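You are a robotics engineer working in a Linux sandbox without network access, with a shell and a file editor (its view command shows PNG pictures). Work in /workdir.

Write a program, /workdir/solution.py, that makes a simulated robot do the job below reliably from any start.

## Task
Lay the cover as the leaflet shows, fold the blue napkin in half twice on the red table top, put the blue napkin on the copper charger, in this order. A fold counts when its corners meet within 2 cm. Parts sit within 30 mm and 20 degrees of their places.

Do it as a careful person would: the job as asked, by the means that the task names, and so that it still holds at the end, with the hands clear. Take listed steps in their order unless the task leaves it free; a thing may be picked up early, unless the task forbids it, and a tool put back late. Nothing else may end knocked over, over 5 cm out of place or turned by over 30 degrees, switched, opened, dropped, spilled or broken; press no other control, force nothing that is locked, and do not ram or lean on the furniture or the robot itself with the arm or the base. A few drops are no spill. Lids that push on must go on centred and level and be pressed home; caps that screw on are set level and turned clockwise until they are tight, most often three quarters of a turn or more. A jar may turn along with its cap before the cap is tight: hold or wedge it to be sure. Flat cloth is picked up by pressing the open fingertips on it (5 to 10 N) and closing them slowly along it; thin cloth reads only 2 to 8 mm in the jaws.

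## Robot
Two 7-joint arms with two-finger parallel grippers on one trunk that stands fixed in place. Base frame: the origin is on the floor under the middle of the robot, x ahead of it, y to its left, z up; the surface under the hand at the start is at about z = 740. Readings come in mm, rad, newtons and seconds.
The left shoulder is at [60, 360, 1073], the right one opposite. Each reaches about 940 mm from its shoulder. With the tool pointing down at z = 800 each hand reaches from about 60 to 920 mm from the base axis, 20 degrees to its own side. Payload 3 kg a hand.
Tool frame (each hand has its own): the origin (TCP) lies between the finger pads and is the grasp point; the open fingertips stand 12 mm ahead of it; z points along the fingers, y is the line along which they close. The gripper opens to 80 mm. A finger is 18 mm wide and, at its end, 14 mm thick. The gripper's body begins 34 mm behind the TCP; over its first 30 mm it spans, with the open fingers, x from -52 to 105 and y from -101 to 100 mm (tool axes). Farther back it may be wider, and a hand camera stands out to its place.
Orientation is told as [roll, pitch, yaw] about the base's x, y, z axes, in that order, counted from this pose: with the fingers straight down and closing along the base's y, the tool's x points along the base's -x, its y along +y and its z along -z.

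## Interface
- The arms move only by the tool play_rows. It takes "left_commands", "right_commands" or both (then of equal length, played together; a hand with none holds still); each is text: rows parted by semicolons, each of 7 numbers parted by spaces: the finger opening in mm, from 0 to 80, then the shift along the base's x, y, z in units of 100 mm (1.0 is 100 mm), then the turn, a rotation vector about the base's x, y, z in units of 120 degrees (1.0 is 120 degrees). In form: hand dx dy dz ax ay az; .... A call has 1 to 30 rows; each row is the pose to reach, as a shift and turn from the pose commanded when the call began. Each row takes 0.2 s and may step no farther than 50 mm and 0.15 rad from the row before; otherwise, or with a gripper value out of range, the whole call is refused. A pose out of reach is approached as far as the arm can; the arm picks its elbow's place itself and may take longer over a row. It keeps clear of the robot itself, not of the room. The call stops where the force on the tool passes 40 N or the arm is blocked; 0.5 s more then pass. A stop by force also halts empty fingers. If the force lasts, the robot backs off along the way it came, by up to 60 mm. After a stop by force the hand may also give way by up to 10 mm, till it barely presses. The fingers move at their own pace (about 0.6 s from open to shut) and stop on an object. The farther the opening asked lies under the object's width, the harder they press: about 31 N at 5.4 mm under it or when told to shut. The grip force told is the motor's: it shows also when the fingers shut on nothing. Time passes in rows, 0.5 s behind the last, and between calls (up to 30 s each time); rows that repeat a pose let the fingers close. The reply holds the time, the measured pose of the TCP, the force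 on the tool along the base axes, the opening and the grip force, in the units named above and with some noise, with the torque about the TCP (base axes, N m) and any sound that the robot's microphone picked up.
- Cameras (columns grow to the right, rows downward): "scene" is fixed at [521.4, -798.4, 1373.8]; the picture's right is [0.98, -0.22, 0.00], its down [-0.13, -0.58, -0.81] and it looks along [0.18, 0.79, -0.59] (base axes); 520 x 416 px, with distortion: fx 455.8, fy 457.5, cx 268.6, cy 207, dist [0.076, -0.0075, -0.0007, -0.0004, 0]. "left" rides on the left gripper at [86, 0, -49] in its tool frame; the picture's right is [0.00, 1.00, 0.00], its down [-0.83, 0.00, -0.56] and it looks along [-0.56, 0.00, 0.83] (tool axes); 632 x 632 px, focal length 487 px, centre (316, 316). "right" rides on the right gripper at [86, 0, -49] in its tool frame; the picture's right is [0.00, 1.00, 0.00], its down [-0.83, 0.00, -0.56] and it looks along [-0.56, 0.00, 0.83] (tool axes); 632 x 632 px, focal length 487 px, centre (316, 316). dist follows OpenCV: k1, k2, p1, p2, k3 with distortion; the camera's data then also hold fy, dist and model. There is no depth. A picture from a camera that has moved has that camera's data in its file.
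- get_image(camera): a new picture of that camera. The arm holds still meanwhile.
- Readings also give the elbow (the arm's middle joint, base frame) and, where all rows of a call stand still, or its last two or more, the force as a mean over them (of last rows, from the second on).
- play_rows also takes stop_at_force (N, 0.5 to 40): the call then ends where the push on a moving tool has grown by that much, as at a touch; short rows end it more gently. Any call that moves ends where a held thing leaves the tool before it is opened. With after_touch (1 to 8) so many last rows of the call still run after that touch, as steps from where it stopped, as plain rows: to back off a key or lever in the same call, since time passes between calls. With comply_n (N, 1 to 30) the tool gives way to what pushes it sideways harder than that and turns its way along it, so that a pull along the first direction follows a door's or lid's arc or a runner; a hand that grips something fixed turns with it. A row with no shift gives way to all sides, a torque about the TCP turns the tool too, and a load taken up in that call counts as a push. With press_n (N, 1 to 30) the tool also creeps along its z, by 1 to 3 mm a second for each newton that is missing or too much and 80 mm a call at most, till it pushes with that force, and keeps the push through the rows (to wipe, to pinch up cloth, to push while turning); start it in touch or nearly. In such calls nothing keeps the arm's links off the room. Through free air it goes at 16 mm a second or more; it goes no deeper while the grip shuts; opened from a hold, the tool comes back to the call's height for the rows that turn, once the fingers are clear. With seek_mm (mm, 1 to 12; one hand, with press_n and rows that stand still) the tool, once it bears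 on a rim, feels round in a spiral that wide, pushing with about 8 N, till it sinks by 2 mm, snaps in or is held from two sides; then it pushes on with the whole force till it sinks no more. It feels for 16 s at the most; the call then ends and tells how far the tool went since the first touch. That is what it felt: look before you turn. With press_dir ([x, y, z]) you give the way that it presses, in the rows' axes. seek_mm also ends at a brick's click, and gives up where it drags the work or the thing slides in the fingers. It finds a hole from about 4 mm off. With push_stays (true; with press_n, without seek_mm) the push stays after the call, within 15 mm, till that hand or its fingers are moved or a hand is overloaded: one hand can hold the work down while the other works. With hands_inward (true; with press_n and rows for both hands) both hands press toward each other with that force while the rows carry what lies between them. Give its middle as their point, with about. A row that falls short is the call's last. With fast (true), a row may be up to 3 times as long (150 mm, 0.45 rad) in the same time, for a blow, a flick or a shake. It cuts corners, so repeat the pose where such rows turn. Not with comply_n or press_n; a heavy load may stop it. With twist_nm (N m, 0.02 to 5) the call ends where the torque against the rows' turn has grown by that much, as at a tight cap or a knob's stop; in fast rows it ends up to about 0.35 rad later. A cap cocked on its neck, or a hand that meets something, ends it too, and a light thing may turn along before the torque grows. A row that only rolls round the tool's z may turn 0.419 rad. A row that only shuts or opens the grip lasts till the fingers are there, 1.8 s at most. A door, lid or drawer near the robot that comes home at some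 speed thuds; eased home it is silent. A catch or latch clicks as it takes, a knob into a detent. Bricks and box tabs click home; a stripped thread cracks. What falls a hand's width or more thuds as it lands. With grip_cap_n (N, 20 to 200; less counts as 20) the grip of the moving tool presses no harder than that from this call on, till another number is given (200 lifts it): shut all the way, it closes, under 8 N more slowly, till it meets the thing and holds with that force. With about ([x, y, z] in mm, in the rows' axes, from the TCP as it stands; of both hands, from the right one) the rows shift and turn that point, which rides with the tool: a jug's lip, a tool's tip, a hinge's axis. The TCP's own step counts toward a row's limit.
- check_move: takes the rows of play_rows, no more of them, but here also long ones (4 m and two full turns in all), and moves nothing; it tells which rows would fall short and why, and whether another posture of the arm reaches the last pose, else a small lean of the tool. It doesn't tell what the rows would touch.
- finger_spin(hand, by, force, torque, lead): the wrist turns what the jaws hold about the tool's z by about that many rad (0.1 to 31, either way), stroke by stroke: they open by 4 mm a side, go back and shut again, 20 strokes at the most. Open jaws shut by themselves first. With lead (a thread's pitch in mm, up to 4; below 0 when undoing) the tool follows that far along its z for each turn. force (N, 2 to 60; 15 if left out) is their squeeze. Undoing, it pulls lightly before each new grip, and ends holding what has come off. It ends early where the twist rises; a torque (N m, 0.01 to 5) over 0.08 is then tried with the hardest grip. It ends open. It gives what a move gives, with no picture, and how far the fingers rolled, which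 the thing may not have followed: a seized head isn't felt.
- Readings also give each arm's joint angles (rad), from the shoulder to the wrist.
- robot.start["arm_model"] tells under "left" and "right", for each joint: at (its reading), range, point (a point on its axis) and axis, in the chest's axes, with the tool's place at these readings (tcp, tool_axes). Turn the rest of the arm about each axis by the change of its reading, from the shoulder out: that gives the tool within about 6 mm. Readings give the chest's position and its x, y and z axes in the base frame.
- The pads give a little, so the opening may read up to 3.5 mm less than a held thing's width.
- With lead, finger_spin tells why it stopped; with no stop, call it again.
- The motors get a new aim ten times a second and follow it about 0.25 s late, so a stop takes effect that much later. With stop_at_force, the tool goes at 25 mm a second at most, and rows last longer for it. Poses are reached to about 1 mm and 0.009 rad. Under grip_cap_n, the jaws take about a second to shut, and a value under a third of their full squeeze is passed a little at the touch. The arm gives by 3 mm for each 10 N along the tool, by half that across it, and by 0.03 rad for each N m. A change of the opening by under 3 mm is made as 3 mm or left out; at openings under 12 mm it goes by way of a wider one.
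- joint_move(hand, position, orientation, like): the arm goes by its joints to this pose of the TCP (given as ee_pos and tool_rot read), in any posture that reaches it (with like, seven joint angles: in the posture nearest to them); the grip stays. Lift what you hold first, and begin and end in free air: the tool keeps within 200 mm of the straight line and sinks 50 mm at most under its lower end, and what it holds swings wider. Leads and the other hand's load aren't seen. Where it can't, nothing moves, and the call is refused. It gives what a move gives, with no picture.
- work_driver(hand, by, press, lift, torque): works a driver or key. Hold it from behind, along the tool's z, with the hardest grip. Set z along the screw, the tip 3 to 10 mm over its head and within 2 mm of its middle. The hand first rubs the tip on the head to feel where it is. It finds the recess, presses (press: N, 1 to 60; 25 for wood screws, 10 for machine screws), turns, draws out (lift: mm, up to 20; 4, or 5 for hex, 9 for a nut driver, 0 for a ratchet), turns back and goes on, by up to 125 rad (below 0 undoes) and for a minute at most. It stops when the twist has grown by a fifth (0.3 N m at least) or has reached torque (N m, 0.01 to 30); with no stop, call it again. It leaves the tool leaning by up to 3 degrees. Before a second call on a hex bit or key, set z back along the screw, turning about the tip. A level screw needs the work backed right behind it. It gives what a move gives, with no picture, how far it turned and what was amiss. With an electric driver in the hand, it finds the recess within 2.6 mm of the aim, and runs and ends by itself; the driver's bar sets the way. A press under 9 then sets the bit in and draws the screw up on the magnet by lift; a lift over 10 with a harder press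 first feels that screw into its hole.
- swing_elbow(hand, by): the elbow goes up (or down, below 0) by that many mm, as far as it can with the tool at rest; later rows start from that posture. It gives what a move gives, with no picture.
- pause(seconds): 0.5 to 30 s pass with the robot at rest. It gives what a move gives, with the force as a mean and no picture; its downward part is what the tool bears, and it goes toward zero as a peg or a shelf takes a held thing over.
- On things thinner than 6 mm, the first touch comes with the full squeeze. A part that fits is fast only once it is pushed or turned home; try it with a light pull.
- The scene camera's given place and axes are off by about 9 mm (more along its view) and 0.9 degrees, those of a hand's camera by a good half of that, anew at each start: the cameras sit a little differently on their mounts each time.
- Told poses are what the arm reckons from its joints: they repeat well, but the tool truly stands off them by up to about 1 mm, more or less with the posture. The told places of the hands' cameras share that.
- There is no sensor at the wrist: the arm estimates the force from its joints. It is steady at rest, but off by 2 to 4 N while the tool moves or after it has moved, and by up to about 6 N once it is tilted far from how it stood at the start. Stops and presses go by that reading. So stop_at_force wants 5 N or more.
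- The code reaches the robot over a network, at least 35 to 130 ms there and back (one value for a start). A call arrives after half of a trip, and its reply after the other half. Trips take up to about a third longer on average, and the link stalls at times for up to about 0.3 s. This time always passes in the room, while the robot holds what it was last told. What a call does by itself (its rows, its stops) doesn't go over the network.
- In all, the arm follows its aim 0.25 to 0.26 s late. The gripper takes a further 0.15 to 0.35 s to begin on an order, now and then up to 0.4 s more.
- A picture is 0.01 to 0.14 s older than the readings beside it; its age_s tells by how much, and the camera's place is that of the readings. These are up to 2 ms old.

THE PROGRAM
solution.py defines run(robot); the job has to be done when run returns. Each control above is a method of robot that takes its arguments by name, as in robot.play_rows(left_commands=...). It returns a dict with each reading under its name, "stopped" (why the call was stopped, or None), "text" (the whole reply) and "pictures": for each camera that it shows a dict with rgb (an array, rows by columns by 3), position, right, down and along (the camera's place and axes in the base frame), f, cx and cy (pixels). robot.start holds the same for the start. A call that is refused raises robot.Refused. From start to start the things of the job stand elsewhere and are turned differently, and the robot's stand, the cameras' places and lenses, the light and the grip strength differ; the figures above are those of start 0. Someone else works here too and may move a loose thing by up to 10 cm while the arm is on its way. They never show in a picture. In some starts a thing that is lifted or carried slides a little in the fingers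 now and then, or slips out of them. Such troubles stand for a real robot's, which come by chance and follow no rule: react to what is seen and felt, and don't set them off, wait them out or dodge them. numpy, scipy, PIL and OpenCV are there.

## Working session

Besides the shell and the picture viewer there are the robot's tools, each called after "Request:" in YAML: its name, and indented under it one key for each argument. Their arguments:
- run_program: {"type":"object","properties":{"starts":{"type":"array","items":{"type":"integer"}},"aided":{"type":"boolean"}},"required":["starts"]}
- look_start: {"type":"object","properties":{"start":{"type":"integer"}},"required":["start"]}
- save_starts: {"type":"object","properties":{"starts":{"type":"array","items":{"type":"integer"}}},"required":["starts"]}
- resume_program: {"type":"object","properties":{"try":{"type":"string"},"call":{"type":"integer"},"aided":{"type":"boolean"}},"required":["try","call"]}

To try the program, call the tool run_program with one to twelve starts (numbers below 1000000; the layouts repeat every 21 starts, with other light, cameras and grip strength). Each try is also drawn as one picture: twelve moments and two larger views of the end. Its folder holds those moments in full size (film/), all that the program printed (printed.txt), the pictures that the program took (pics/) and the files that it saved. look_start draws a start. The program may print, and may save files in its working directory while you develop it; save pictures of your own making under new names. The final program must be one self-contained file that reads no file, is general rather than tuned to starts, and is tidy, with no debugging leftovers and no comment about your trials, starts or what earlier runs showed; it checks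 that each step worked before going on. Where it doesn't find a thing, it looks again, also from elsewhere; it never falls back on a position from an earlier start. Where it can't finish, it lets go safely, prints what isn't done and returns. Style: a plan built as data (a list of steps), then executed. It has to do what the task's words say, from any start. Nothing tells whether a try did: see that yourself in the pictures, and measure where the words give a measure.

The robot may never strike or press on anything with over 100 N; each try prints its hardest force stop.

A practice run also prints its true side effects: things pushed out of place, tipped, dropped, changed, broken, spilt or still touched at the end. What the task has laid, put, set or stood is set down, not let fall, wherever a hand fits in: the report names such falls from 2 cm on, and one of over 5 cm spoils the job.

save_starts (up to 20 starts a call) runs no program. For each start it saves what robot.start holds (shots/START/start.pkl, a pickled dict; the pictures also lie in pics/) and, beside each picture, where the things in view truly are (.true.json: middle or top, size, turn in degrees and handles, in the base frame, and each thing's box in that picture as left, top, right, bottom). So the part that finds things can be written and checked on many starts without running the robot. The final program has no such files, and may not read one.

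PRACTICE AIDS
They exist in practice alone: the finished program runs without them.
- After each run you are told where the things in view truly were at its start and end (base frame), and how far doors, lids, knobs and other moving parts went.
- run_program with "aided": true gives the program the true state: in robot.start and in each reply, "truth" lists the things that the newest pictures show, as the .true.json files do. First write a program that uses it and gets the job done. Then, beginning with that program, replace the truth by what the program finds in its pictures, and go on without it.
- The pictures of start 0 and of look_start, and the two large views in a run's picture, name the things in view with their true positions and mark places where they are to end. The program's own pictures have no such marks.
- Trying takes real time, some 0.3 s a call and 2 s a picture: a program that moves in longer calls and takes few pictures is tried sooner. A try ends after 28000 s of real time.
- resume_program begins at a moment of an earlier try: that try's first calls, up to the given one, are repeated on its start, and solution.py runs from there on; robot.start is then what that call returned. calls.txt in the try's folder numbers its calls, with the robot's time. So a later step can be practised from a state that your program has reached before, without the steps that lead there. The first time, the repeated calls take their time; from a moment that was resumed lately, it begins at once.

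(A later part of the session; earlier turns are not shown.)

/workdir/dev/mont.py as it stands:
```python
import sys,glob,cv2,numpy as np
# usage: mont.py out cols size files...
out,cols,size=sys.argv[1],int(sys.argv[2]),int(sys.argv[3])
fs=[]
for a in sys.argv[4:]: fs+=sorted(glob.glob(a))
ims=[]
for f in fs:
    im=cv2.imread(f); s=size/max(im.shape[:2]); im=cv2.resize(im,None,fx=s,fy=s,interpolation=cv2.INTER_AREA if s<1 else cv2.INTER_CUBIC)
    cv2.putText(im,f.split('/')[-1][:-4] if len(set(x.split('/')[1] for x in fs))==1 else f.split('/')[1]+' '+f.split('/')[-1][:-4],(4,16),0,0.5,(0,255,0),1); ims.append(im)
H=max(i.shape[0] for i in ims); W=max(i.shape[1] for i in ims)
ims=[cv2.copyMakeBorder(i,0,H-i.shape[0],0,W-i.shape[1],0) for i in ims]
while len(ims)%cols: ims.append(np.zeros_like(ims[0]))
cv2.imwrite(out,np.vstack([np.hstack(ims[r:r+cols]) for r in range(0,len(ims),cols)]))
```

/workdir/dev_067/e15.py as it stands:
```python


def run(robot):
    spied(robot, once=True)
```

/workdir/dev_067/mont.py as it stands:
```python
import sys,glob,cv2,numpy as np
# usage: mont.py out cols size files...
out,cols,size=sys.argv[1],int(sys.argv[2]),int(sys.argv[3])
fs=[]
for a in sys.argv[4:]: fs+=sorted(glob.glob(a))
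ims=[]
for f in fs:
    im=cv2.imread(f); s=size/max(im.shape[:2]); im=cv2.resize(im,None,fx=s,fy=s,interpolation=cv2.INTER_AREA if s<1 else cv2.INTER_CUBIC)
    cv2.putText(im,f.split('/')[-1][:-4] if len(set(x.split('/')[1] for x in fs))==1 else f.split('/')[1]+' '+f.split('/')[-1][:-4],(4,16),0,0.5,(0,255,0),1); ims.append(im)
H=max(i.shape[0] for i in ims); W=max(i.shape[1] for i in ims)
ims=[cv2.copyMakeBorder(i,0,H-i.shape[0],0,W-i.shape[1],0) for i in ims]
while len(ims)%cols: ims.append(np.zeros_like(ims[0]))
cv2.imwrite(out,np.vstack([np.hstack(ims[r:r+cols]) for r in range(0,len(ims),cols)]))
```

```bash
cd /workdir && cat runs/072_start17/q.txt | tr -d ','; cat runs/072_start17/log.txt | cut -c1-250
```

```text
531 ([430 430 1050 0 0 0] [2.2 0.7 -2.5 2.6 0.5 1.1 -0.6]) ([431 -430 1050 0 0 0] [-1.2 -0.8 0.9 2.6 0.6 1.2 -0.7])
541 ([430 430 1051 0 0 0] [-0.1 -0.5 -0.1 2.6 -0.1 1.0 -0.1]) ([627 -278 1142 0 15 5] [0.1 0.2 0.1 1.6 0.0 1.6 0.1])
544 ([430 430 1050 0 0 0] [-0.1 -0.5 -0.1 2.6 -0.1 1.0 -0.1]) ([430 -430 1050 1 0 0] [-0.1 -0.5 -0.1 2.6 -0.0 1.0 -0.2])
546 ([569 185 1152 0 22 -11] [0.2 0.2 0.2 1.6 0.0 1.8 0.1]) ([429 -430 1050 0 0 0] [-0.1 -0.5 -0.1 2.6 -0.1 1.0 -0.1])
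549 ([676 173 804 0 0 0] [0.2 0.7 0.1 1.8 -0.1 0.6 0.3]) ([430 -430 1050 0 0 0] [-0.1 -0.5 -0.1 2.6 -0.1 1.0 -0.1])
551 ([675 172 754 0 0 0] [0.2 0.8 0.1 1.8 -0.1 0.6 0.4]) ([430 -430 1050 0 0 0] [-0.1 -0.5 -0.1 2.6 -0.1 1.0 -0.1])
554 ([602 173 754 0 0 0] [0.3 0.6 0.1 2.1 -0.1 0.4 0.4]) ([430 -430 1050 0 0 0] [-0.1 -0.5 -0.1 2.6 -0.1 1.0 -0.1])
556 ([615 173 844 0 0 0] [0.2 0.5 0.1 2.1 -0.1 0.6 0.4]) ([430 -430 1050 0 0 0] [-0.1 -0.5 -0.1 2.6 -0.0 1.0 -0.1])
559 ([440 380 893 0 0 -90] [-0.1 -0.1 0.1 2.8 0.0 0.5 -1.6]) ([438 60 892 0 0 90] [0.5 0.3 0.3 2.2 -0.2 0.7 -0.6])
560 ([439 250 882 0 -14 -90] [0.1 -0.1 0.1 2.8 0.6 0.5 -1.8]) ([439 109 882 0 -14 90] [0.4 0.4 0.4 2.2 0.0 0.4 -0.7])
563 ([464 232 804 30 -14 -90] [1.1 0.3 -0.6 2.5 2.7 0.3 -3.6]) ([463 97 804 -30 -14 90] [1.5 0.7 -0.6 2.2 -0.4 -0.2 -0.1])
568 ([480 233 778 30 -14 -90] [1.4 0.7 -0.9 2.5 2.5 0.5 -3.2]) ([479 97 777 -30 -14 90] [1.4 0.8 -0.6 2.2 -0.4 -0.2 -0.1])
571 ([446 228 761 30 -14 -90] [1.5 0.7 -0.9 2.6 2.6 0.6 -3.2]) ([447 102 763 -30 -15 90] [1.5 0.8 -0.6 2.2 -0.3 -0.3 -0.0])
574 ([533 229 947 0 -14 -90] [1.5 0.0 -1.2 2.4 0.4 0.7 -1.7]) ([532 102 947 1 -14 90] [0.2 0.5 0.5 1.9 -0.1 0.7 -0.8])
581 ([737 -211 945 32 -16 -94] [0.9 1.1 -0.3 1.0 0.2 0.5 -0.9]) ([727 -336 945 -32 -16 86] [-0.5 0.4 0.5 2.1 0.2 0.0 -1.7])
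586 ([596 -200 774 24 -14 -94] [1.1 1.0 -0.3 1.5 0.3 0.2 -0.9]) ([587 -326 775 -24 -15 86] [-0.5 0.6 0.5 2.5 0.1 -0.3 -1.7])
587 ([597 -200 774 24 -14 -94] [1.1 1.0 -0.3 1.5 0.3 0.2 -0.9]) ([587 -325 775 -24 -14 86] [-0.5 0.6 0.5 2.5 0.1 -0.3 -1.7])
589 ([597 -200 779 24 -14 -94] [1.1 1.0 -0.3 1.5 0.3 0.2 -0.9]) ([587 -325 779 -24 -14 86] [-0.5 0.6 0.5 2.5 0.1 -0.3 -1.7])
592 ([596 -200 868 24 -14 -94] [1.1 0.8 -0.3 1.6 0.3 0.3 -0.9]) ([587 -327 869 -24 -14 86] [-0.7 0.4 0.7 2.6 0.1 -0.1 -1.6])
596 ([430 430 1050 0 0 0] [0.9 -0.9 -0.9 2.6 -0.7 1.3 0.4]) ([588 -326 869 -24 -14 86] [-0.7 0.4 0.7 2.6 0.1 -0.1 -1.6])
603 ([429 430 1050 0 0 0] [-0.1 -0.5 -0.1 2.6 -0.1 1.0 -0.1]) ([651 -273 1152 0 22 5] [0.0 0.4 0.1 1.3 -0.0 1.9 0.1])
== 11 put the napkin on the charger  call 0 T 529
  look 546 [[35, 532], [27, 367], [195, 361], [202, 525]] size 168 165 turn -2 miss [3, 3, 4, 3] fill 0.99
    T 546  [[25, 364, 1], [28, 367, 1], [24, 369, 5], [31, 368, 5]] open 0.26 top 15 sides [7, 3, 6, 7] max 7
    end [-15, 518] expected [-18, 532]
    end [-15, 357] expected [-18, 367]
  scoop [[-15, 494], [-15, 374]]
    T 560 before [[-12, 353, 0], [-11, 356, -1], [-14, 358, 4], [-8, 357, 5]] open 0.26 top 16 sides [7, 3, 6, 6] max 7
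   widths [3.5, 3.3]
   can True [[141, 339, 1389], [248, -270, 1324]]
  open [[150, 67], [141, -53]] [3.5, 3.1] [[24, -14, -94], [-24, -14, 86]]
    T 586 held [[133, -72, 34], [134, -69, 31], [132, -65, 41], [135, -68, 32]] open 0.24 top 43 sides [4, 4, 10, 9] max 10
  look 603 [[124, 94], [113, -71], [280, -78], [293, 86]] size 168 165 turn -4 miss [3, 4, 3, 7] fill 0.97
    T 603  [[116, -73, 7], [117, -70, 6], [113, -66, 10], [119, -69, 11]] open 0.26 top 22 sides [6, 3, 6, 6] max 8
```

```bash
cd /workdir && ./mk2.sh p9_job.py spy.py full.py e15.py
```

```text
1945 ../solution.py
```

Request:
run_program:
  starts: [19,13,12,15,11,14,7,9]
  aided: true

```text
start 19: the program ran to its end; ended at 674 s after 366 calls; force stops 0; side effects: none; picture: runs/073_start19/film.png
truly, at the start (base frame, mm): dessert fork middle [845.0, 333.0, 746.0], turned -72.0 degrees; dessert spoon middle [725.0, 281.0, 747.0], turned -84.0 degrees; blue shot glass middle [820.0, 122.0, 774.0], turned -116.0 degrees; pink favour box middle [777.0, -384.0, 761.0], turned -53.0 degrees; gold tea light middle [701.0, 106.0, 755.0], turned -86.0 degrees; blue napkin middle [588.0, 220.0, 758.0], its own corners [[619.0, 304.0, 742.0], [673.0, 174.0, 741.0], [638.0, 104.0, 741.0], [505.0, 228.0, 741.0]], 29% lying open; red table top top [810.0, 0.0, 740.0], turned -90.0 degrees; cover charger top [650.0, -170.0, 745.0], turned -90.0 degrees; copper charger middle [650.0, -170.0, 747.0], turned -90.0 degrees
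truly, at the end (base frame, mm): dessert fork middle [630.0, 14.0, 746.0], turned 0.0 degrees; dessert spoon middle [628.0, -358.0, 747.0], turned 0.0 degrees; blue shot glass middle [797.0, -313.0, 774.0], turned -177.0 degrees; pink favour box middle [807.0, -42.0, 761.0], turned -90.0 degrees; gold tea light middle [842.0, -171.0, 755.0], turned -116.0 degrees; blue napkin middle [651.0, -164.0, 748.0], its own corners [[566.0, -240.0, 747.0], [567.0, -239.0, 746.0], [562.0, -233.0, 750.0], [569.0, -237.0, 751.0]], 26% lying open; red table top top [810.0, 0.0, 740.0], turned -90.0 degrees; cover charger top [649.0, -170.0, 745.0], turned -90.0 degrees
DONE ['F1 6', 'F2 7', 'F3 6', 'F4 9']

start 13: the program ran to its end; ended at 690 s after 374 calls; force stops 0; side effects: none; picture: runs/073_start13/film.png
truly, at the start (base frame, mm): dessert fork middle [850.0, 287.0, 746.0], turned -96.0 degrees; dessert spoon middle [761.0, 247.0, 747.0], turned -101.0 degrees; blue shot glass middle [680.0, 106.0, 774.0], turned -60.0 degrees; pink favour box middle [670.0, -462.0, 761.0], turned -80.0 degrees; gold tea light middle [842.0, -21.0, 755.0], turned -86.0 degrees; blue napkin middle [588.0, 220.0, 758.0], its own corners [[619.0, 304.0, 742.0], [673.0, 174.0, 741.0], [638.0, 104.0, 741.0], [505.0, 228.0, 741.0]], 29% lying open; red table top top [810.0, 0.0, 740.0], turned -90.0 degrees; cover charger top [650.0, -170.0, 745.0], turned -90.0 degrees; copper charger middle [650.0, -170.0, 747.0], turned -90.0 degrees
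truly, at the end (base frame, mm): dessert fork middle [626.0, 14.0, 746.0], turned 0.0 degrees; dessert spoon middle [627.0, -364.0, 747.0], turned -1.0 degrees; blue shot glass middle [799.0, -312.0, 774.0], turned -14.0 degrees; pink favour box middle [808.0, -42.0, 761.0], turned -90.0 degrees; gold tea light middle [842.0, -172.0, 755.0], turned -100.0 degrees; blue napkin middle [652.0, -162.0, 748.0], its own corners [[570.0, -240.0, 747.0], [569.0, -242.0, 746.0], [561.0, -229.0, 750.0], [576.0, -243.0, 750.0]], 27% lying open; red table top top [810.0, 0.0, 740.0], turned -90.0 degrees; cover charger top [649.0, -170.0, 745.0], turned -90.0 degrees
DONE ['F1 10', 'F2 17', 'F3 16', 'F4 21']

start 12: the program ran to its end; ended at 408 s after 221 calls; force stops 0; side effects: none; picture: runs/073_start12/film.png
truly, at the start (base frame, mm): dessert fork middle [841.0, 216.0, 746.0], turned -107.0 degrees; dessert spoon middle [721.0, 243.0, 747.0], turned -83.0 degrees; blue shot glass middle [703.0, 57.0, 774.0], turned -76.0 degrees; pink favour box middle [738.0, -407.0, 761.0], turned -91.0 degrees; gold tea light middle [803.0, 58.0, 755.0], turned -71.0 degrees; blue napkin middle [588.0, 220.0, 758.0], its own corners [[619.0, 305.0, 742.0], [673.0, 174.0, 741.0], [638.0, 104.0, 741.0], [505.0, 228.0, 741.0]], 29% lying open; red table top top [810.0, 0.0, 740.0], turned -90.0 degrees; cover charger top [650.0, -170.0, 745.0], turned -90.0 degrees; copper charger middle [650.0, -170.0, 747.0], turned -90.0 degrees
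truly, at the end (base frame, mm): dessert fork middle [633.0, 13.0, 746.0], turned 0.0 degrees; blue shot glass middle [799.0, -311.0, 774.0], turned -106.0 degrees; pink favour box middle [808.0, -42.0, 761.0], turned 0.0 degrees; blue napkin middle [528.0, 365.0, 748.0], its own corners [[546.0, 460.0, 740.0], [713.0, 406.0, 741.0], [496.0, 409.0, 742.0], [504.0, 260.0, 741.0]], 39% lying open; leaflet middle [1001.0, 77.0, 873.0], turned -87.0 degrees; copper charger middle [650.0, -170.0, 747.0], turned -90.0 degrees
UNDONE ["6@397 the napkin's edge does not come taut"]

start 15: the program ran to its end; ended at 392 s after 199 calls; force stops 0; side effects: none; picture: runs/073_start15/film.png
truly, at the start (base frame, mm): dessert fork middle [820.0, 270.0, 746.0], turned -93.0 degrees; dessert spoon middle [899.0, 374.0, 747.0], turned -91.0 degrees; blue shot glass middle [742.0, 152.0, 774.0], turned -56.0 degrees; pink favour box middle [687.0, -308.0, 761.0], turned -95.0 degrees; gold tea light middle [821.0, 135.0, 755.0], turned -104.0 degrees; blue napkin middle [588.0, 320.0, 758.0], its own corners [[619.0, 404.0, 742.0], [673.0, 274.0, 741.0], [638.0, 204.0, 741.0], [505.0, 328.0, 741.0]], 29% lying open; red table top top [810.0, 100.0, 740.0], turned -90.0 degrees; cover charger top [650.0, -70.0, 745.0], turned -90.0 degrees; copper charger middle [650.0, -70.0, 747.0], turned -90.0 degrees; leaflet middle [1004.0, -42.0, 873.0], turned -95.0 degrees
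truly, at the end (base frame, mm): dessert fork middle [630.0, 112.0, 746.0], turned 0.0 degrees; dessert spoon middle [631.0, -261.0, 747.0], turned 0.0 degrees; blue shot glass middle [800.0, -211.0, 774.0], turned -87.0 degrees; pink favour box middle [805.0, 57.0, 761.0], turned -1.0 degrees; blue napkin middle [628.0, 336.0, 741.0], its own corners [[472.0, 517.0, 742.0], [800.0, 486.0, 741.0], [778.0, 160.0, 744.0], [458.0, 188.0, 745.0]], 96% lying open; red table top top [810.0, 100.0, 740.0], turned -90.0 degrees; copper charger middle [650.0, -70.0, 747.0], turned -90.0 degrees; leaflet middle [1004.0, -42.0, 873.0], turned -95.0 degrees
UNDONE ['6@390 the hands did not get there (fell short)']

start 11: the program ran to its end; ended at 648 s after 358 calls; force stops 0; side effects: none; picture: runs/073_start11/film.png
truly, at the start (base frame, mm): dessert fork middle [902.0, 306.0, 746.0], turned -121.0 degrees; dessert spoon middle [773.0, 303.0, 747.0], turned -95.0 degrees; blue shot glass middle [764.0, 153.0, 774.0], turned -60.0 degrees; pink favour box middle [729.0, -399.0, 761.0], turned -93.0 degrees; gold tea light middle [748.0, 47.0, 755.0], turned -88.0 degrees; blue napkin middle [588.0, 220.0, 758.0], its own corners [[619.0, 304.0, 742.0], [673.0, 174.0, 741.0], [638.0, 104.0, 741.0], [505.0, 228.0, 741.0]], 29% lying open; red table top top [810.0, 0.0, 740.0], turned -90.0 degrees; cover charger top [650.0, -170.0, 745.0], turned -90.0 degrees; copper charger middle [650.0, -170.0, 747.0], turned -90.0 degrees; leaflet middle [1017.0, -13.0, 873.0], turned -95.0 degrees
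truly, at the end (base frame, mm): dessert fork middle [628.0, 12.0, 746.0], turned -1.0 degrees; dessert spoon middle [628.0, -358.0, 747.0], turned -1.0 degrees; blue shot glass middle [798.0, -311.0, 774.0], turned -75.0 degrees; pink favour box middle [808.0, -42.0, 761.0], turned -180.0 degrees; gold tea light middle [843.0, -171.0, 755.0], turned -103.0 degrees; blue napkin middle [652.0, -163.0, 747.0], its own corners [[563.0, -235.0, 747.0], [564.0, -233.0, 746.0], [558.0, -221.0, 749.0], [565.0, -234.0, 751.0]], 26% lying open; red table top top [810.0, 0.0, 740.0], turned -90.0 degrees; cover charger top [649.0, -170.0, 745.0], turned -90.0 degrees
DONE ['F1 5', 'F2 13', 'F3 12', 'F4 15']

start 14: the program ran to its end; ended at 490 s after 276 calls; force stops 0; side effects: none; picture: runs/073_start14/film.png
truly, at the start (base frame, mm): dessert fork middle [823.0, 237.0, 746.0], turned -71.0 degrees; dessert spoon middle [727.0, 195.0, 747.0], turned -85.0 degrees; blue shot glass middle [734.0, 10.0, 774.0], turned -78.0 degrees; pink favour box middle [896.0, -380.0, 761.0], turned -64.0 degrees; gold tea light middle [732.0, -69.0, 755.0], turned -70.0 degrees; blue napkin middle [588.0, 120.0, 758.0], its own corners [[619.0, 205.0, 742.0], [673.0, 74.0, 741.0], [638.0, 4.0, 741.0], [505.0, 128.0, 741.0]], 29% lying open; red table top top [810.0, -100.0, 740.0], turned -90.0 degrees; cover charger top [650.0, -270.0, 745.0], turned -90.0 degrees; copper charger middle [650.0, -270.0, 747.0], turned -90.0 degrees
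truly, at the end (base frame, mm): dessert fork middle [631.0, -87.0, 746.0], turned -1.0 degrees; dessert spoon middle [629.0, -458.0, 747.0], turned 0.0 degrees; blue shot glass middle [798.0, -410.0, 774.0], turned -108.0 degrees; pink favour box middle [809.0, -142.0, 761.0], turned -91.0 degrees; gold tea light middle [845.0, -271.0, 755.0], turned -130.0 degrees; blue napkin middle [607.0, 172.0, 742.0], its own corners [[776.0, 92.0, 741.0], [767.0, 95.0, 741.0], [442.0, 95.0, 740.0], [444.0, 91.0, 740.0]], 49% lying open; red table top top [810.0, -100.0, 740.0], turned -90.0 degrees; cover charger top [650.0, -270.0, 745.0], turned -90.0 degrees; copper charger middle [650.0, -270.0, 747.0], turned -90.0 degrees
UNDONE ['F1 9', "9@489 the napkin's end does not stand out over the table's edge"]

start 7: the program ran to its end; ended at 460 s after 245 calls; force stops 0; side effects: none; picture: runs/073_start7/film.png
truly, at the start (base frame, mm): dessert fork middle [855.0, 374.0, 746.0], turned -95.0 degrees; dessert spoon middle [741.0, 402.0, 747.0], turned -103.0 degrees; blue shot glass middle [840.0, 229.0, 774.0], turned -97.0 degrees; pink favour box middle [871.0, -311.0, 761.0], turned -49.0 degrees; gold tea light middle [731.0, 202.0, 755.0], turned -123.0 degrees; blue napkin middle [588.0, 320.0, 758.0], its own corners [[619.0, 405.0, 742.0], [673.0, 274.0, 741.0], [638.0, 204.0, 741.0], [505.0, 328.0, 741.0]], 29% lying open; red table top top [810.0, 100.0, 740.0], turned -90.0 degrees; cover charger top [650.0, -70.0, 745.0], turned -90.0 degrees; copper charger middle [650.0, -70.0, 747.0], turned -90.0 degrees
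truly, at the end (base frame, mm): dessert fork middle [630.0, 114.0, 746.0], turned 0.0 degrees; dessert spoon middle [628.0, -261.0, 747.0], turned -1.0 degrees; blue shot glass middle [797.0, -211.0, 774.0], turned 167.0 degrees; pink favour box middle [809.0, 59.0, 761.0], turned -1.0 degrees; gold tea light middle [841.0, -70.0, 755.0], turned 147.0 degrees; blue napkin middle [634.0, 329.0, 743.0], its own corners [[470.0, 499.0, 743.0], [798.0, 484.0, 741.0], [788.0, 169.0, 741.0], [475.0, 171.0, 744.0]], 90% lying open; cover charger top [650.0, -70.0, 745.0], turned -90.0 degrees; leaflet middle [1011.0, 73.0, 873.0], turned -84.0 degrees; copper charger middle [650.0, -70.0, 747.0], turned -90.0 degrees
UNDONE ['6@459 the hands did not get there (fell short)']

start 9: the program ran to its end; ended at 288 s after 158 calls; force stops 0; side effects: none; picture: runs/073_start9/film.png
truly, at the start (base frame, mm): dessert fork middle [776.0, 347.0, 746.0], turned -97.0 degrees; dessert spoon middle [710.0, 324.0, 747.0], turned -91.0 degrees; blue shot glass middle [752.0, 75.0, 774.0], turned -93.0 degrees; pink favour box middle [811.0, -431.0, 761.0], turned -98.0 degrees; gold tea light middle [834.0, 27.0, 755.0], turned -100.0 degrees; blue napkin middle [588.0, 220.0, 758.0], its own corners [[619.0, 304.0, 742.0], [673.0, 174.0, 741.0], [638.0, 104.0, 741.0], [505.0, 228.0, 741.0]], 29% lying open; red table top top [810.0, 0.0, 740.0], turned -90.0 degrees; cover charger top [650.0, -170.0, 745.0], turned -90.0 degrees; copper charger middle [650.0, -170.0, 747.0], turned -90.0 degrees
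truly, at the end (base frame, mm): dessert fork middle [631.0, 13.0, 746.0], turned 0.0 degrees; dessert spoon middle [629.0, -362.0, 747.0], turned 0.0 degrees; blue shot glass middle [798.0, -311.0, 774.0], turned -109.0 degrees; pink favour box middle [810.0, -41.0, 761.0], turned 180.0 degrees; gold tea light middle [731.0, -102.0, 762.0], turned -128.0 degrees; blue napkin middle [588.0, 220.0, 758.0], its own corners [[619.0, 304.0, 742.0], [673.0, 174.0, 741.0], [638.0, 104.0, 741.0], [505.0, 228.0, 741.0]], 29% lying open; red table top top [810.0, 0.0, 740.0], turned -90.0 degrees; cover charger top [650.0, -170.0, 745.0], turned -90.0 degrees; copper charger middle [650.0, -170.0, 747.0], turned -90.0 degrees
```

```bash
cd /workdir && for s in 12 15 7; do echo == $s; grep -A40 "== 6" runs/073_start$s/log.txt | cut -c1-520; done; echo == 14; grep -A40 "== 8" runs/073_start14/log.txt | tail -14| cut -c1-250; echo == 9;  grep -A40 "== 4" runs/073_start9/log.txt | cut -c1-250;  echo == 13; grep -A42 "== 8" runs/073_start13/log.txt | cut -c1-200
```

```text
== 12
== 6 spread the napkin  call 167 T 315
  look 324 [[52, 464], [-1, 334], [178, 258], [238, 448]] size 186 169 turn -23 miss [16, 33, 18, 9] fill 0.97
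    T 324  [[168, 475, 2], [222, 344, 1], [187, 274, 1], [54, 398, 1]] open 0.29 top 56 sides [137, 141, 78, 181] max 201
  corners left [([217, 342], 165, 94, [40, 40], 0.1), ([185, 276], 141, 81, [30, 75], 0.01), ([216, 404], -170, 73, [22, 30], 0.06), ([226, 422], 124, 71, [16, 22], 0.08)]
  corners left [([322, 373], -164, 94, [30, 75], 0.02), ([247, 445], 167, 103, [22, 22], 0.13), ([181, 243], 123, 85, [55, 55], 0.02)]
  pinch left True 2.2 0.0
  corners right [([176, 240], 119, 86, [75, 75], 0.01), ([88, 268], 33, 102, [16, 75], 0.12)]
  pinch right True 0.7 0.0
spread the napkin: the napkin's edge does not come taut
  let go [[230, 577], [230, 256]] [2.2, 0.7]
    T 403 held [[95, 630, 0], [233, 594, 27], [45, 579, 2], [53, 430, 1]] open 0.38 top 54 sides [204, 145, 190, 149] max 244
== 15
== 6 spread the napkin  call 148 T 305
  look 313 [[55, 468], [-1, 353], [175, 258], [241, 445]] size 188 163 turn -26 miss [16, 26, 20, 10] fill 1.00
    T 313  [[168, 475, 2], [222, 345, 1], [187, 275, 1], [54, 399, 1]] open 0.29 top 56 sides [137, 140, 78, 181] max 200
  corners left [([217, 340], 164, 95, [40, 40], 0.1), ([185, 275], 141, 80, [30, 75], 0.01), ([217, 402], -171, 72, [22, 30], 0.06), ([228, 420], 124, 72, [16, 22], 0.08), ([92, 273], 48, 95, [16, 75], 0.18)]
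  corners left [([322, 371], -164, 94, [30, 75], 0.01), ([249, 445], 166, 103, [22, 22], 0.12), ([180, 243], 122, 84, [55, 75], 0.01)]
  pinch left True 2.0 0.0
  corners right [([180, 238], 119, 86, [75, 75], 0.02), ([92, 266], 37, 109, [16, 75], 0.12)]
  pinch right True 2.0 0.0
  taut 303 [[100, 544], [100, 241]]
    T 379  [[88, 571, 33], [105, 560, 311], [100, 227, 323], [108, 262, 31]] open 0.07 top 336 sides [309, 278, 333, 294] max 450
  let go [[305, 537], [305, 248]] [2.0, 2.0]
    T 387 held [[21, 588, 2], [318, 555, 32], [307, 235, 35], [7, 259, 5]] open 0.9 top 50 sides [329, 300, 320, 302] max 455
   STOP 389.6 fell short ['right hand out of reach, approached as far as the arm can: row 3 (row 3: the arm is stretched; short by 7.0 mm and 0.0 rad)'] {'left': ([773, 465, 809, 28, 0, -90], [781, 466, 880, 28, 0, -90], [333, 427, 1239]), 'right': ([767, 174, 804, -28, -14, 90], [781, 174, 879, -28, -14, 90], [313, -164, 1006])}
spread the napkin: the hands did not get there (fell short)
== 7
== 6 spread the napkin  call 194 T 377
  look 384 [[53, 465], [-3, 349], [173, 255], [238, 444]] size 187 163 turn -26 miss [16, 27, 20, 9] fill 1.01
    T 384  [[168, 474, 2], [222, 343, 1], [187, 273, 1], [54, 397, 1]] open 0.29 top 56 sides [137, 141, 78, 181] max 201
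  corners left [([218, 340], 165, 95, [40, 40], 0.11), ([186, 274], 141, 80, [30, 75], 0.01), ([217, 402], -170, 74, [22, 30], 0.06), ([227, 420], 124, 70, [16, 22], 0.09), ([92, 272], 54, 108, [16, 75], 0.21)]
  corners left [([323, 373], -163, 94, [30, 75], 0.01), ([180, 240], 121, 84, [55, 75], 0.01)]
  pinch left True 2.2 0.0
  corners right [([175, 239], 118, 86, [75, 75], 0.01)]
  pinch right True 2.5 0.0
  taut 303 [[100, 544], [100, 241]]
    T 448  [[83, 561, 34], [108, 559, 312], [108, 226, 312], [116, 262, 37]] open 0.06 top 336 sides [300, 279, 333, 277] max 436
  let go [[305, 537], [305, 248]] [2.2, 2.5]
    T 456 held [[19, 568, 3], [319, 553, 32], [319, 235, 28], [24, 240, 4]] open 0.86 top 52 sides [328, 301, 318, 296] max 448
   STOP 458.6 fell short ['right hand out of reach, approached as far as the arm can: row 3 (row 3: the arm is stretched; short by 6.0 mm and 0.0 rad)'] {'left': ([773, 468, 809, 28, 0, -90], [781, 468, 880, 28, 0, -90], [331, 439, 1237]), 'right': ([769, 176, 805, -28, -16, 90], [781, 176, 879, -28, -16, 90], [315, -166, 1007])}
spread the napkin: the hands did not get there (fell short)
== 14
    end [-3, 359] expected [-18, 355]
    T 454 free [[314, 456, 265], [312, 367, 1], [-8, 364, 0], [-19, 462, 253]] open 0.3 top 265 sides [333, 278, 320, 271] max 427
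  let go [[295, 388], [13, 377]] [1.7, 1.7]
    T 462 held [[322, 377, 38], [314, 367, 1], [-11, 365, 0], [-12, 368, 25]] open 0.48 top 38 sides [334, 39, 325, 25] max 335
  look 482 [[-17, 524], [-12, 360], [322, 364], [324, 527]] size 338 164 turn 1 miss [3, 6, 3, 3] fill 0.98
    T 482  [[323, 363, 1], [314, 366, 1], [-11, 364, 0], [-9, 360, 0]] open 0.49 top 13 sides [332, 9, 325, 4] max 334
== 9 fold it in half again  call 267 T 482
  look 483 [[-16, 524], [-12, 360], [323, 364], [324, 527]] size 338 164 turn 1 miss [3, 6, 4, 2] fill 0.98
    T 483  [[323, 363, 1], [314, 366, 1], [-11, 364, 0], [-9, 360, 0]] open 0.49 top 13 sides [332, 9, 325, 4] max 334
    end [-13, 515] expected [-16, 524]
    end [-7, 359] expected [-12, 360]
  scoop [[-13, 490], [-7, 376]]
    T 489 before [[323, 363, 1], [314, 366, 1], [-11, 364, 0], [-9, 360, 0]] open 0.49 top 13 sides [332, 9, 325, 4] max 334
fold it in half again: the napkin's end does not stand out over the table's edge
== 9
== 4 lay the favour box  call 110 T 198
  210 tea light left c95 [837, 26, 0]->[770, 60, 0] lift 28
  235 favour box right c78 [815, -433, -7]->[810, -41, 0] lift 85
== 5 lay the tea light  call 140 T 259
  266 tea light right c84 [772, 61, 0]->[845, -170, 0] lift 28
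   STOP 276.5 stopped in row 8 (right hand): the held thing left the tool; the commanded pose is now the measured one [] {'right': ([815, -143, 786, 0, -15, 15], [845, -170, 786, 0, -15, 15], [372, -322, 1160])}
moving the tea light: the right hand did not get there (stopped in row 8 (right hand): the held thing left the tool; the commanded pose is now the measured one)
lay the tea light: no way to bring the tea light to its place
== 5 lay the tea light  call 156 T 284
lay the tea light: no way to bring the tea light to its place
== 5 lay the tea light  call 158 T 288
Traceback (most recent call last):
  File "solution.py", line 1936, in spied
    undone = execute(robot, steps[:last])
  File "solution.py", line 1806, in execute
    trouble = attempt(robot, step.what, step.action)
  File "solution.py", line 1794, in attempt
    action()
    ~~~~~~^^
  File "solution.py", line 1921, in f
    try: step.action()
         ~~~~~~~~~~~^^
  File "solution.py", line 1075, in lay
    self.place.review()
    ~~~~~~~~~~~~~~~~~^^
  File "solution.py", line 965, in review
    view = self.look_at(self.table.from_charger(70, 0), 500, pitches=(15, 22, 0, -12))
  File "solution.py", line 934, in look_at
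    self.travel(h, p)
    ~~~~~~~~~~~^^^^^^
  File "solution.py", line 906, in travel
    self.go(hand, *self.way_to(hand, p), opening=opening)
                   ~~~~~~~~~~~^^^^^^^^^
  File "solution.py", line 899, in way_to
    if path_headroom(heights, points, drawn_in(hand, ends)) < 10:
       ~~~~~~~~~~~~~^^^^^^^^^^^^^^^^^^^^^^^^^^^^^^^^^^^^^^^
  File "solution.py", line 687, in path_headroom
    return min(headroom(heights, carried(points, p)) for p in np.vstack(steps))
                                                              ~~~~~~~~~^^^^^^^
== 13
== 8 fold the napkin in half  call 226 T 421
  look 426 [[19, 566], [19, 238], [326, 223], [344, 561]] size 316 333 turn -3 miss [1, 6, 6, 7] fill 0.95
    T 426  [[16, 567, 3], [346, 557, 1], [331, 232, 1], [22, 239, 5]] open 0.92 top 27 sides [328, 330, 325, 309] max 459
    end [-20, 561] expected [-18, 566]
    end [-15, 237] expected [-18, 238]
  scoop [[-20, 533], [-15, 265]]
    T 440 before [[-21, 567, 1], [314, 564, 1], [317, 233, 1], [-14, 240, 0]] open 0.97 top 8 sides [327, 335, 331, 331] max 475
   widths [1.6, 1.6]
  taut 280 [[80, 539], [80, 259]]
    T 466  [[87, 569, 359], [82, 569, 24], [78, 237, 20], [78, 234, 350]] open 0.05 top 359 sides [335, 335, 332, 330] max 474
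    end [315, 269] expected [315, 258]
    end [-14, 267] expected [-18, 258]
    T 478 free [[318, 360, 261], [318, 269, 1], [-12, 264, -1], [-16, 365, 252]] open 0.32 top 261 sides [334, 275, 330, 272] max 431
  let go [[290, 291], [10, 285]] [1.6, 1.6]
    T 485 held [[321, 282, 35], [318, 269, 1], [-12, 265, -1], [-14, 278, 24]] open 0.5 top 35 sides [335, 36, 330, 28] max 335
  look 502 [[-18, 429], [-16, 265], [319, 269], [322, 431]] size 337 163 turn 1 miss [4, 5, 3, 4] fill 0.99
    T 502  [[320, 269, 1], [318, 268, 1], [-12, 264, 0], [-12, 274, 3]] open 0.51 top 13 sides [332, 2, 330, 10] max 332
== 9 fold it in half again  call 270 T 502
  look 504 [[-18, 429], [-16, 265], [319, 269], [322, 431]] size 337 163 turn 1 miss [4, 5, 4, 3] fill 0.99
    T 504  [[320, 269, 1], [318, 268, 1], [-12, 264, 0], [-12, 274, 3]] open 0.51 top 13 sides [332, 2, 330, 10] max 332
    end [-17, 424] expected [-18, 429]
    end [-18, 267] expected [-16, 265]
  scoop [[-17, 399], [-18, 284]]
    T 509 before [[320, 269, 1], [318, 268, 1], [-12, 264, 0], [-12, 274, 3]] open 0.51 top 13 sides [332, 2, 330, 10] max 332
   widths [2.3, 2.3]
    end [198, 425] expected [190, 424]
    end [188, 266] expected [190, 258]
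    T 524 free [[189, 266, 1], [189, 265, 1], [27, 264, 176], [27, 279, 181]] open 0.26 top 182 sides [242, 1, 238, 15] max 242
    end [188, 424] expected [190, 424]
    end [178, 266] expected [190, 258]
    T 527 free [[179, 266, 1], [178, 265, 1], [27, 264, 176], [27, 279, 181]] open 0.25 top 182 sides [235, 1, 231, 15] max 235
  open [[156, 399], [148, 284]] [2.3, 2.1] [[-15, -15, -94], [15, -15, 86]]
    T 532 held [[177, 265, 1], [177, 264, 1], [151, 263, 30], [152, 278, 35]] open 0.26 top 35 sides [44, 1, 38, 15] max 44
  look 545 [[22, 442], [12, 273], [178, 260], [188, 427]] size 167 168 turn -4 miss [2, 3, 7, 3] fill 0.98
    T 545  [[177, 264, 1], [177, 264, 1], [168, 260, 1], [178, 273, 5]] open 0.26 top 25 sides [9, 0, 9, 16] max 16
== 10 turn its open side to the edge  call 301 T 545
  look 546 [[22, 442], [11, 273], [178, 260], [188, 427]] size 167 168 turn -4 miss [2, 2, 7, 3] fill 0.98
    T 546  [[177, 264, 1], [177, 264, 1], [168, 260, 1], [178, 273, 5]] open 0.26 top 25 sides [9, 0, 9, 16] max 16
  look 571 [[115, 473], [-2, 354], [114, 233], [231, 355]] size 167 168 turn -45 miss [2, 2, 7, 2] fill 0.99
    T 571  [[116, 237, 1], [115, 237, 1], [106, 240, 1], [122, 244, 5]] open 0.27 top 21 sides [10, 1, 9, 16] max 16
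  look 595 [[36, 439], [26, 273], [196, 269], [204, 434]] size 169 166 turn -3 miss [3, 7, 2, 2] fill 0.98
    T 595  [[31, 273, 1], [30, 274, 1], [26, 282, 1], [39, 274, 5]] open 0.26 top 20 sides [9, 1, 8, 15] max 15
== 11 put the napkin on the charger  call 327 T 595
```

```bash
cd /workdir && ls runs/073_start13/pics | grep png | tail -36 | tr '\n' ' '; grep -A30 "== 9" runs/073_start11/log.txt | cut -c1-200 | head -20
```

```text
307_scene.png 309_left.png 310_scene.png 313_left.png 314_right.png 315_scene.png 321_left.png 322_right.png 323_scene.png 326_left.png 327_right.png 328_scene.png 330_scene.png 336_left.png 337_scene.png 338_scene.png 340_left.png 341_scene.png 351_left.png 352_scene.png 362_left.png 363_scene.png 364_scene.png 368_right.png 371_left.png 372_scene.png 379_left.png 380_right.png 390_left.png 391_right.png 392_scene.png 400_scene.png 407_right.png 408_scene.png 409_scene.png 411_right.png == 9 fold it in half again  call 254 T 457
  look 458 [[-23, 433], [-17, 272], [308, 266], [313, 430]] size 331 162 turn -1 miss [5, 5, 2, 2] fill 0.99
    T 458  [[311, 265, 1], [308, 269, 1], [-18, 271, -6], [-16, 273, -4]] open 0.5 top 12 sides [327, 5, 326, 3] max 329
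    end [-23, 430] expected [-23, 433]
    end [-19, 270] expected [-17, 272]
  scoop [[-23, 405], [-19, 287]]
    T 465 before [[311, 265, 1], [308, 269, 1], [-18, 271, -6], [-16, 273, -4]] open 0.5 top 12 sides [327, 5, 326, 3] max 329
   widths [2.2, 2.2]
    end [196, 420] expected [190, 430]
    end [183, 258] expected [190, 263]
    T 480 free [[183, 255, 1], [182, 259, 1], [26, 271, 176], [24, 277, 185]] open 0.26 top 187 sides [244, 4, 234, 11] max 244
    end [188, 420] expected [190, 430]
    end [175, 258] expected [190, 263]
    T 484 free [[175, 255, 1], [174, 259, 1], [25, 270, 176], [24, 277, 185]] open 0.25 top 187 sides [239, 4, 230, 11] max 239
  open [[150, 394], [145, 276]] [2.2, 2.2] [[-15, -15, -93], [15, -15, 87]]
    T 488 held [[179, 257, 1], [177, 260, 1], [147, 259, 30], [150, 266, 38]] open 0.26 top 40 sides [47, 3, 41, 11] max 47
  look 502 [[18, 430], [12, 263], [178, 255], [182, 421]] size 166 167 turn -2 miss [2, 3, 5, 2] fill 0.98
    T 502  [[178, 257, 2], [177, 259, 1], [167, 256, 4], [178, 263, 5]] open 0.26 top 17 sides [6, 2, 10, 13] max 13
== 10 turn its open side to the edge  call 285 T 502
  look 503 [[19, 431], [13, 264], [179, 256], [183, 422]] size 166 167 turn -2 miss [2, 2, 5, 2] fill 0.98
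```

```bash
cd /workdir && python3 dev/mont.py tmp/a.png 3 500 runs/073_start13/pics/{313_left,314_right,326_left,327_right,336_left,391_right}.png
```

```text
(no output)
```

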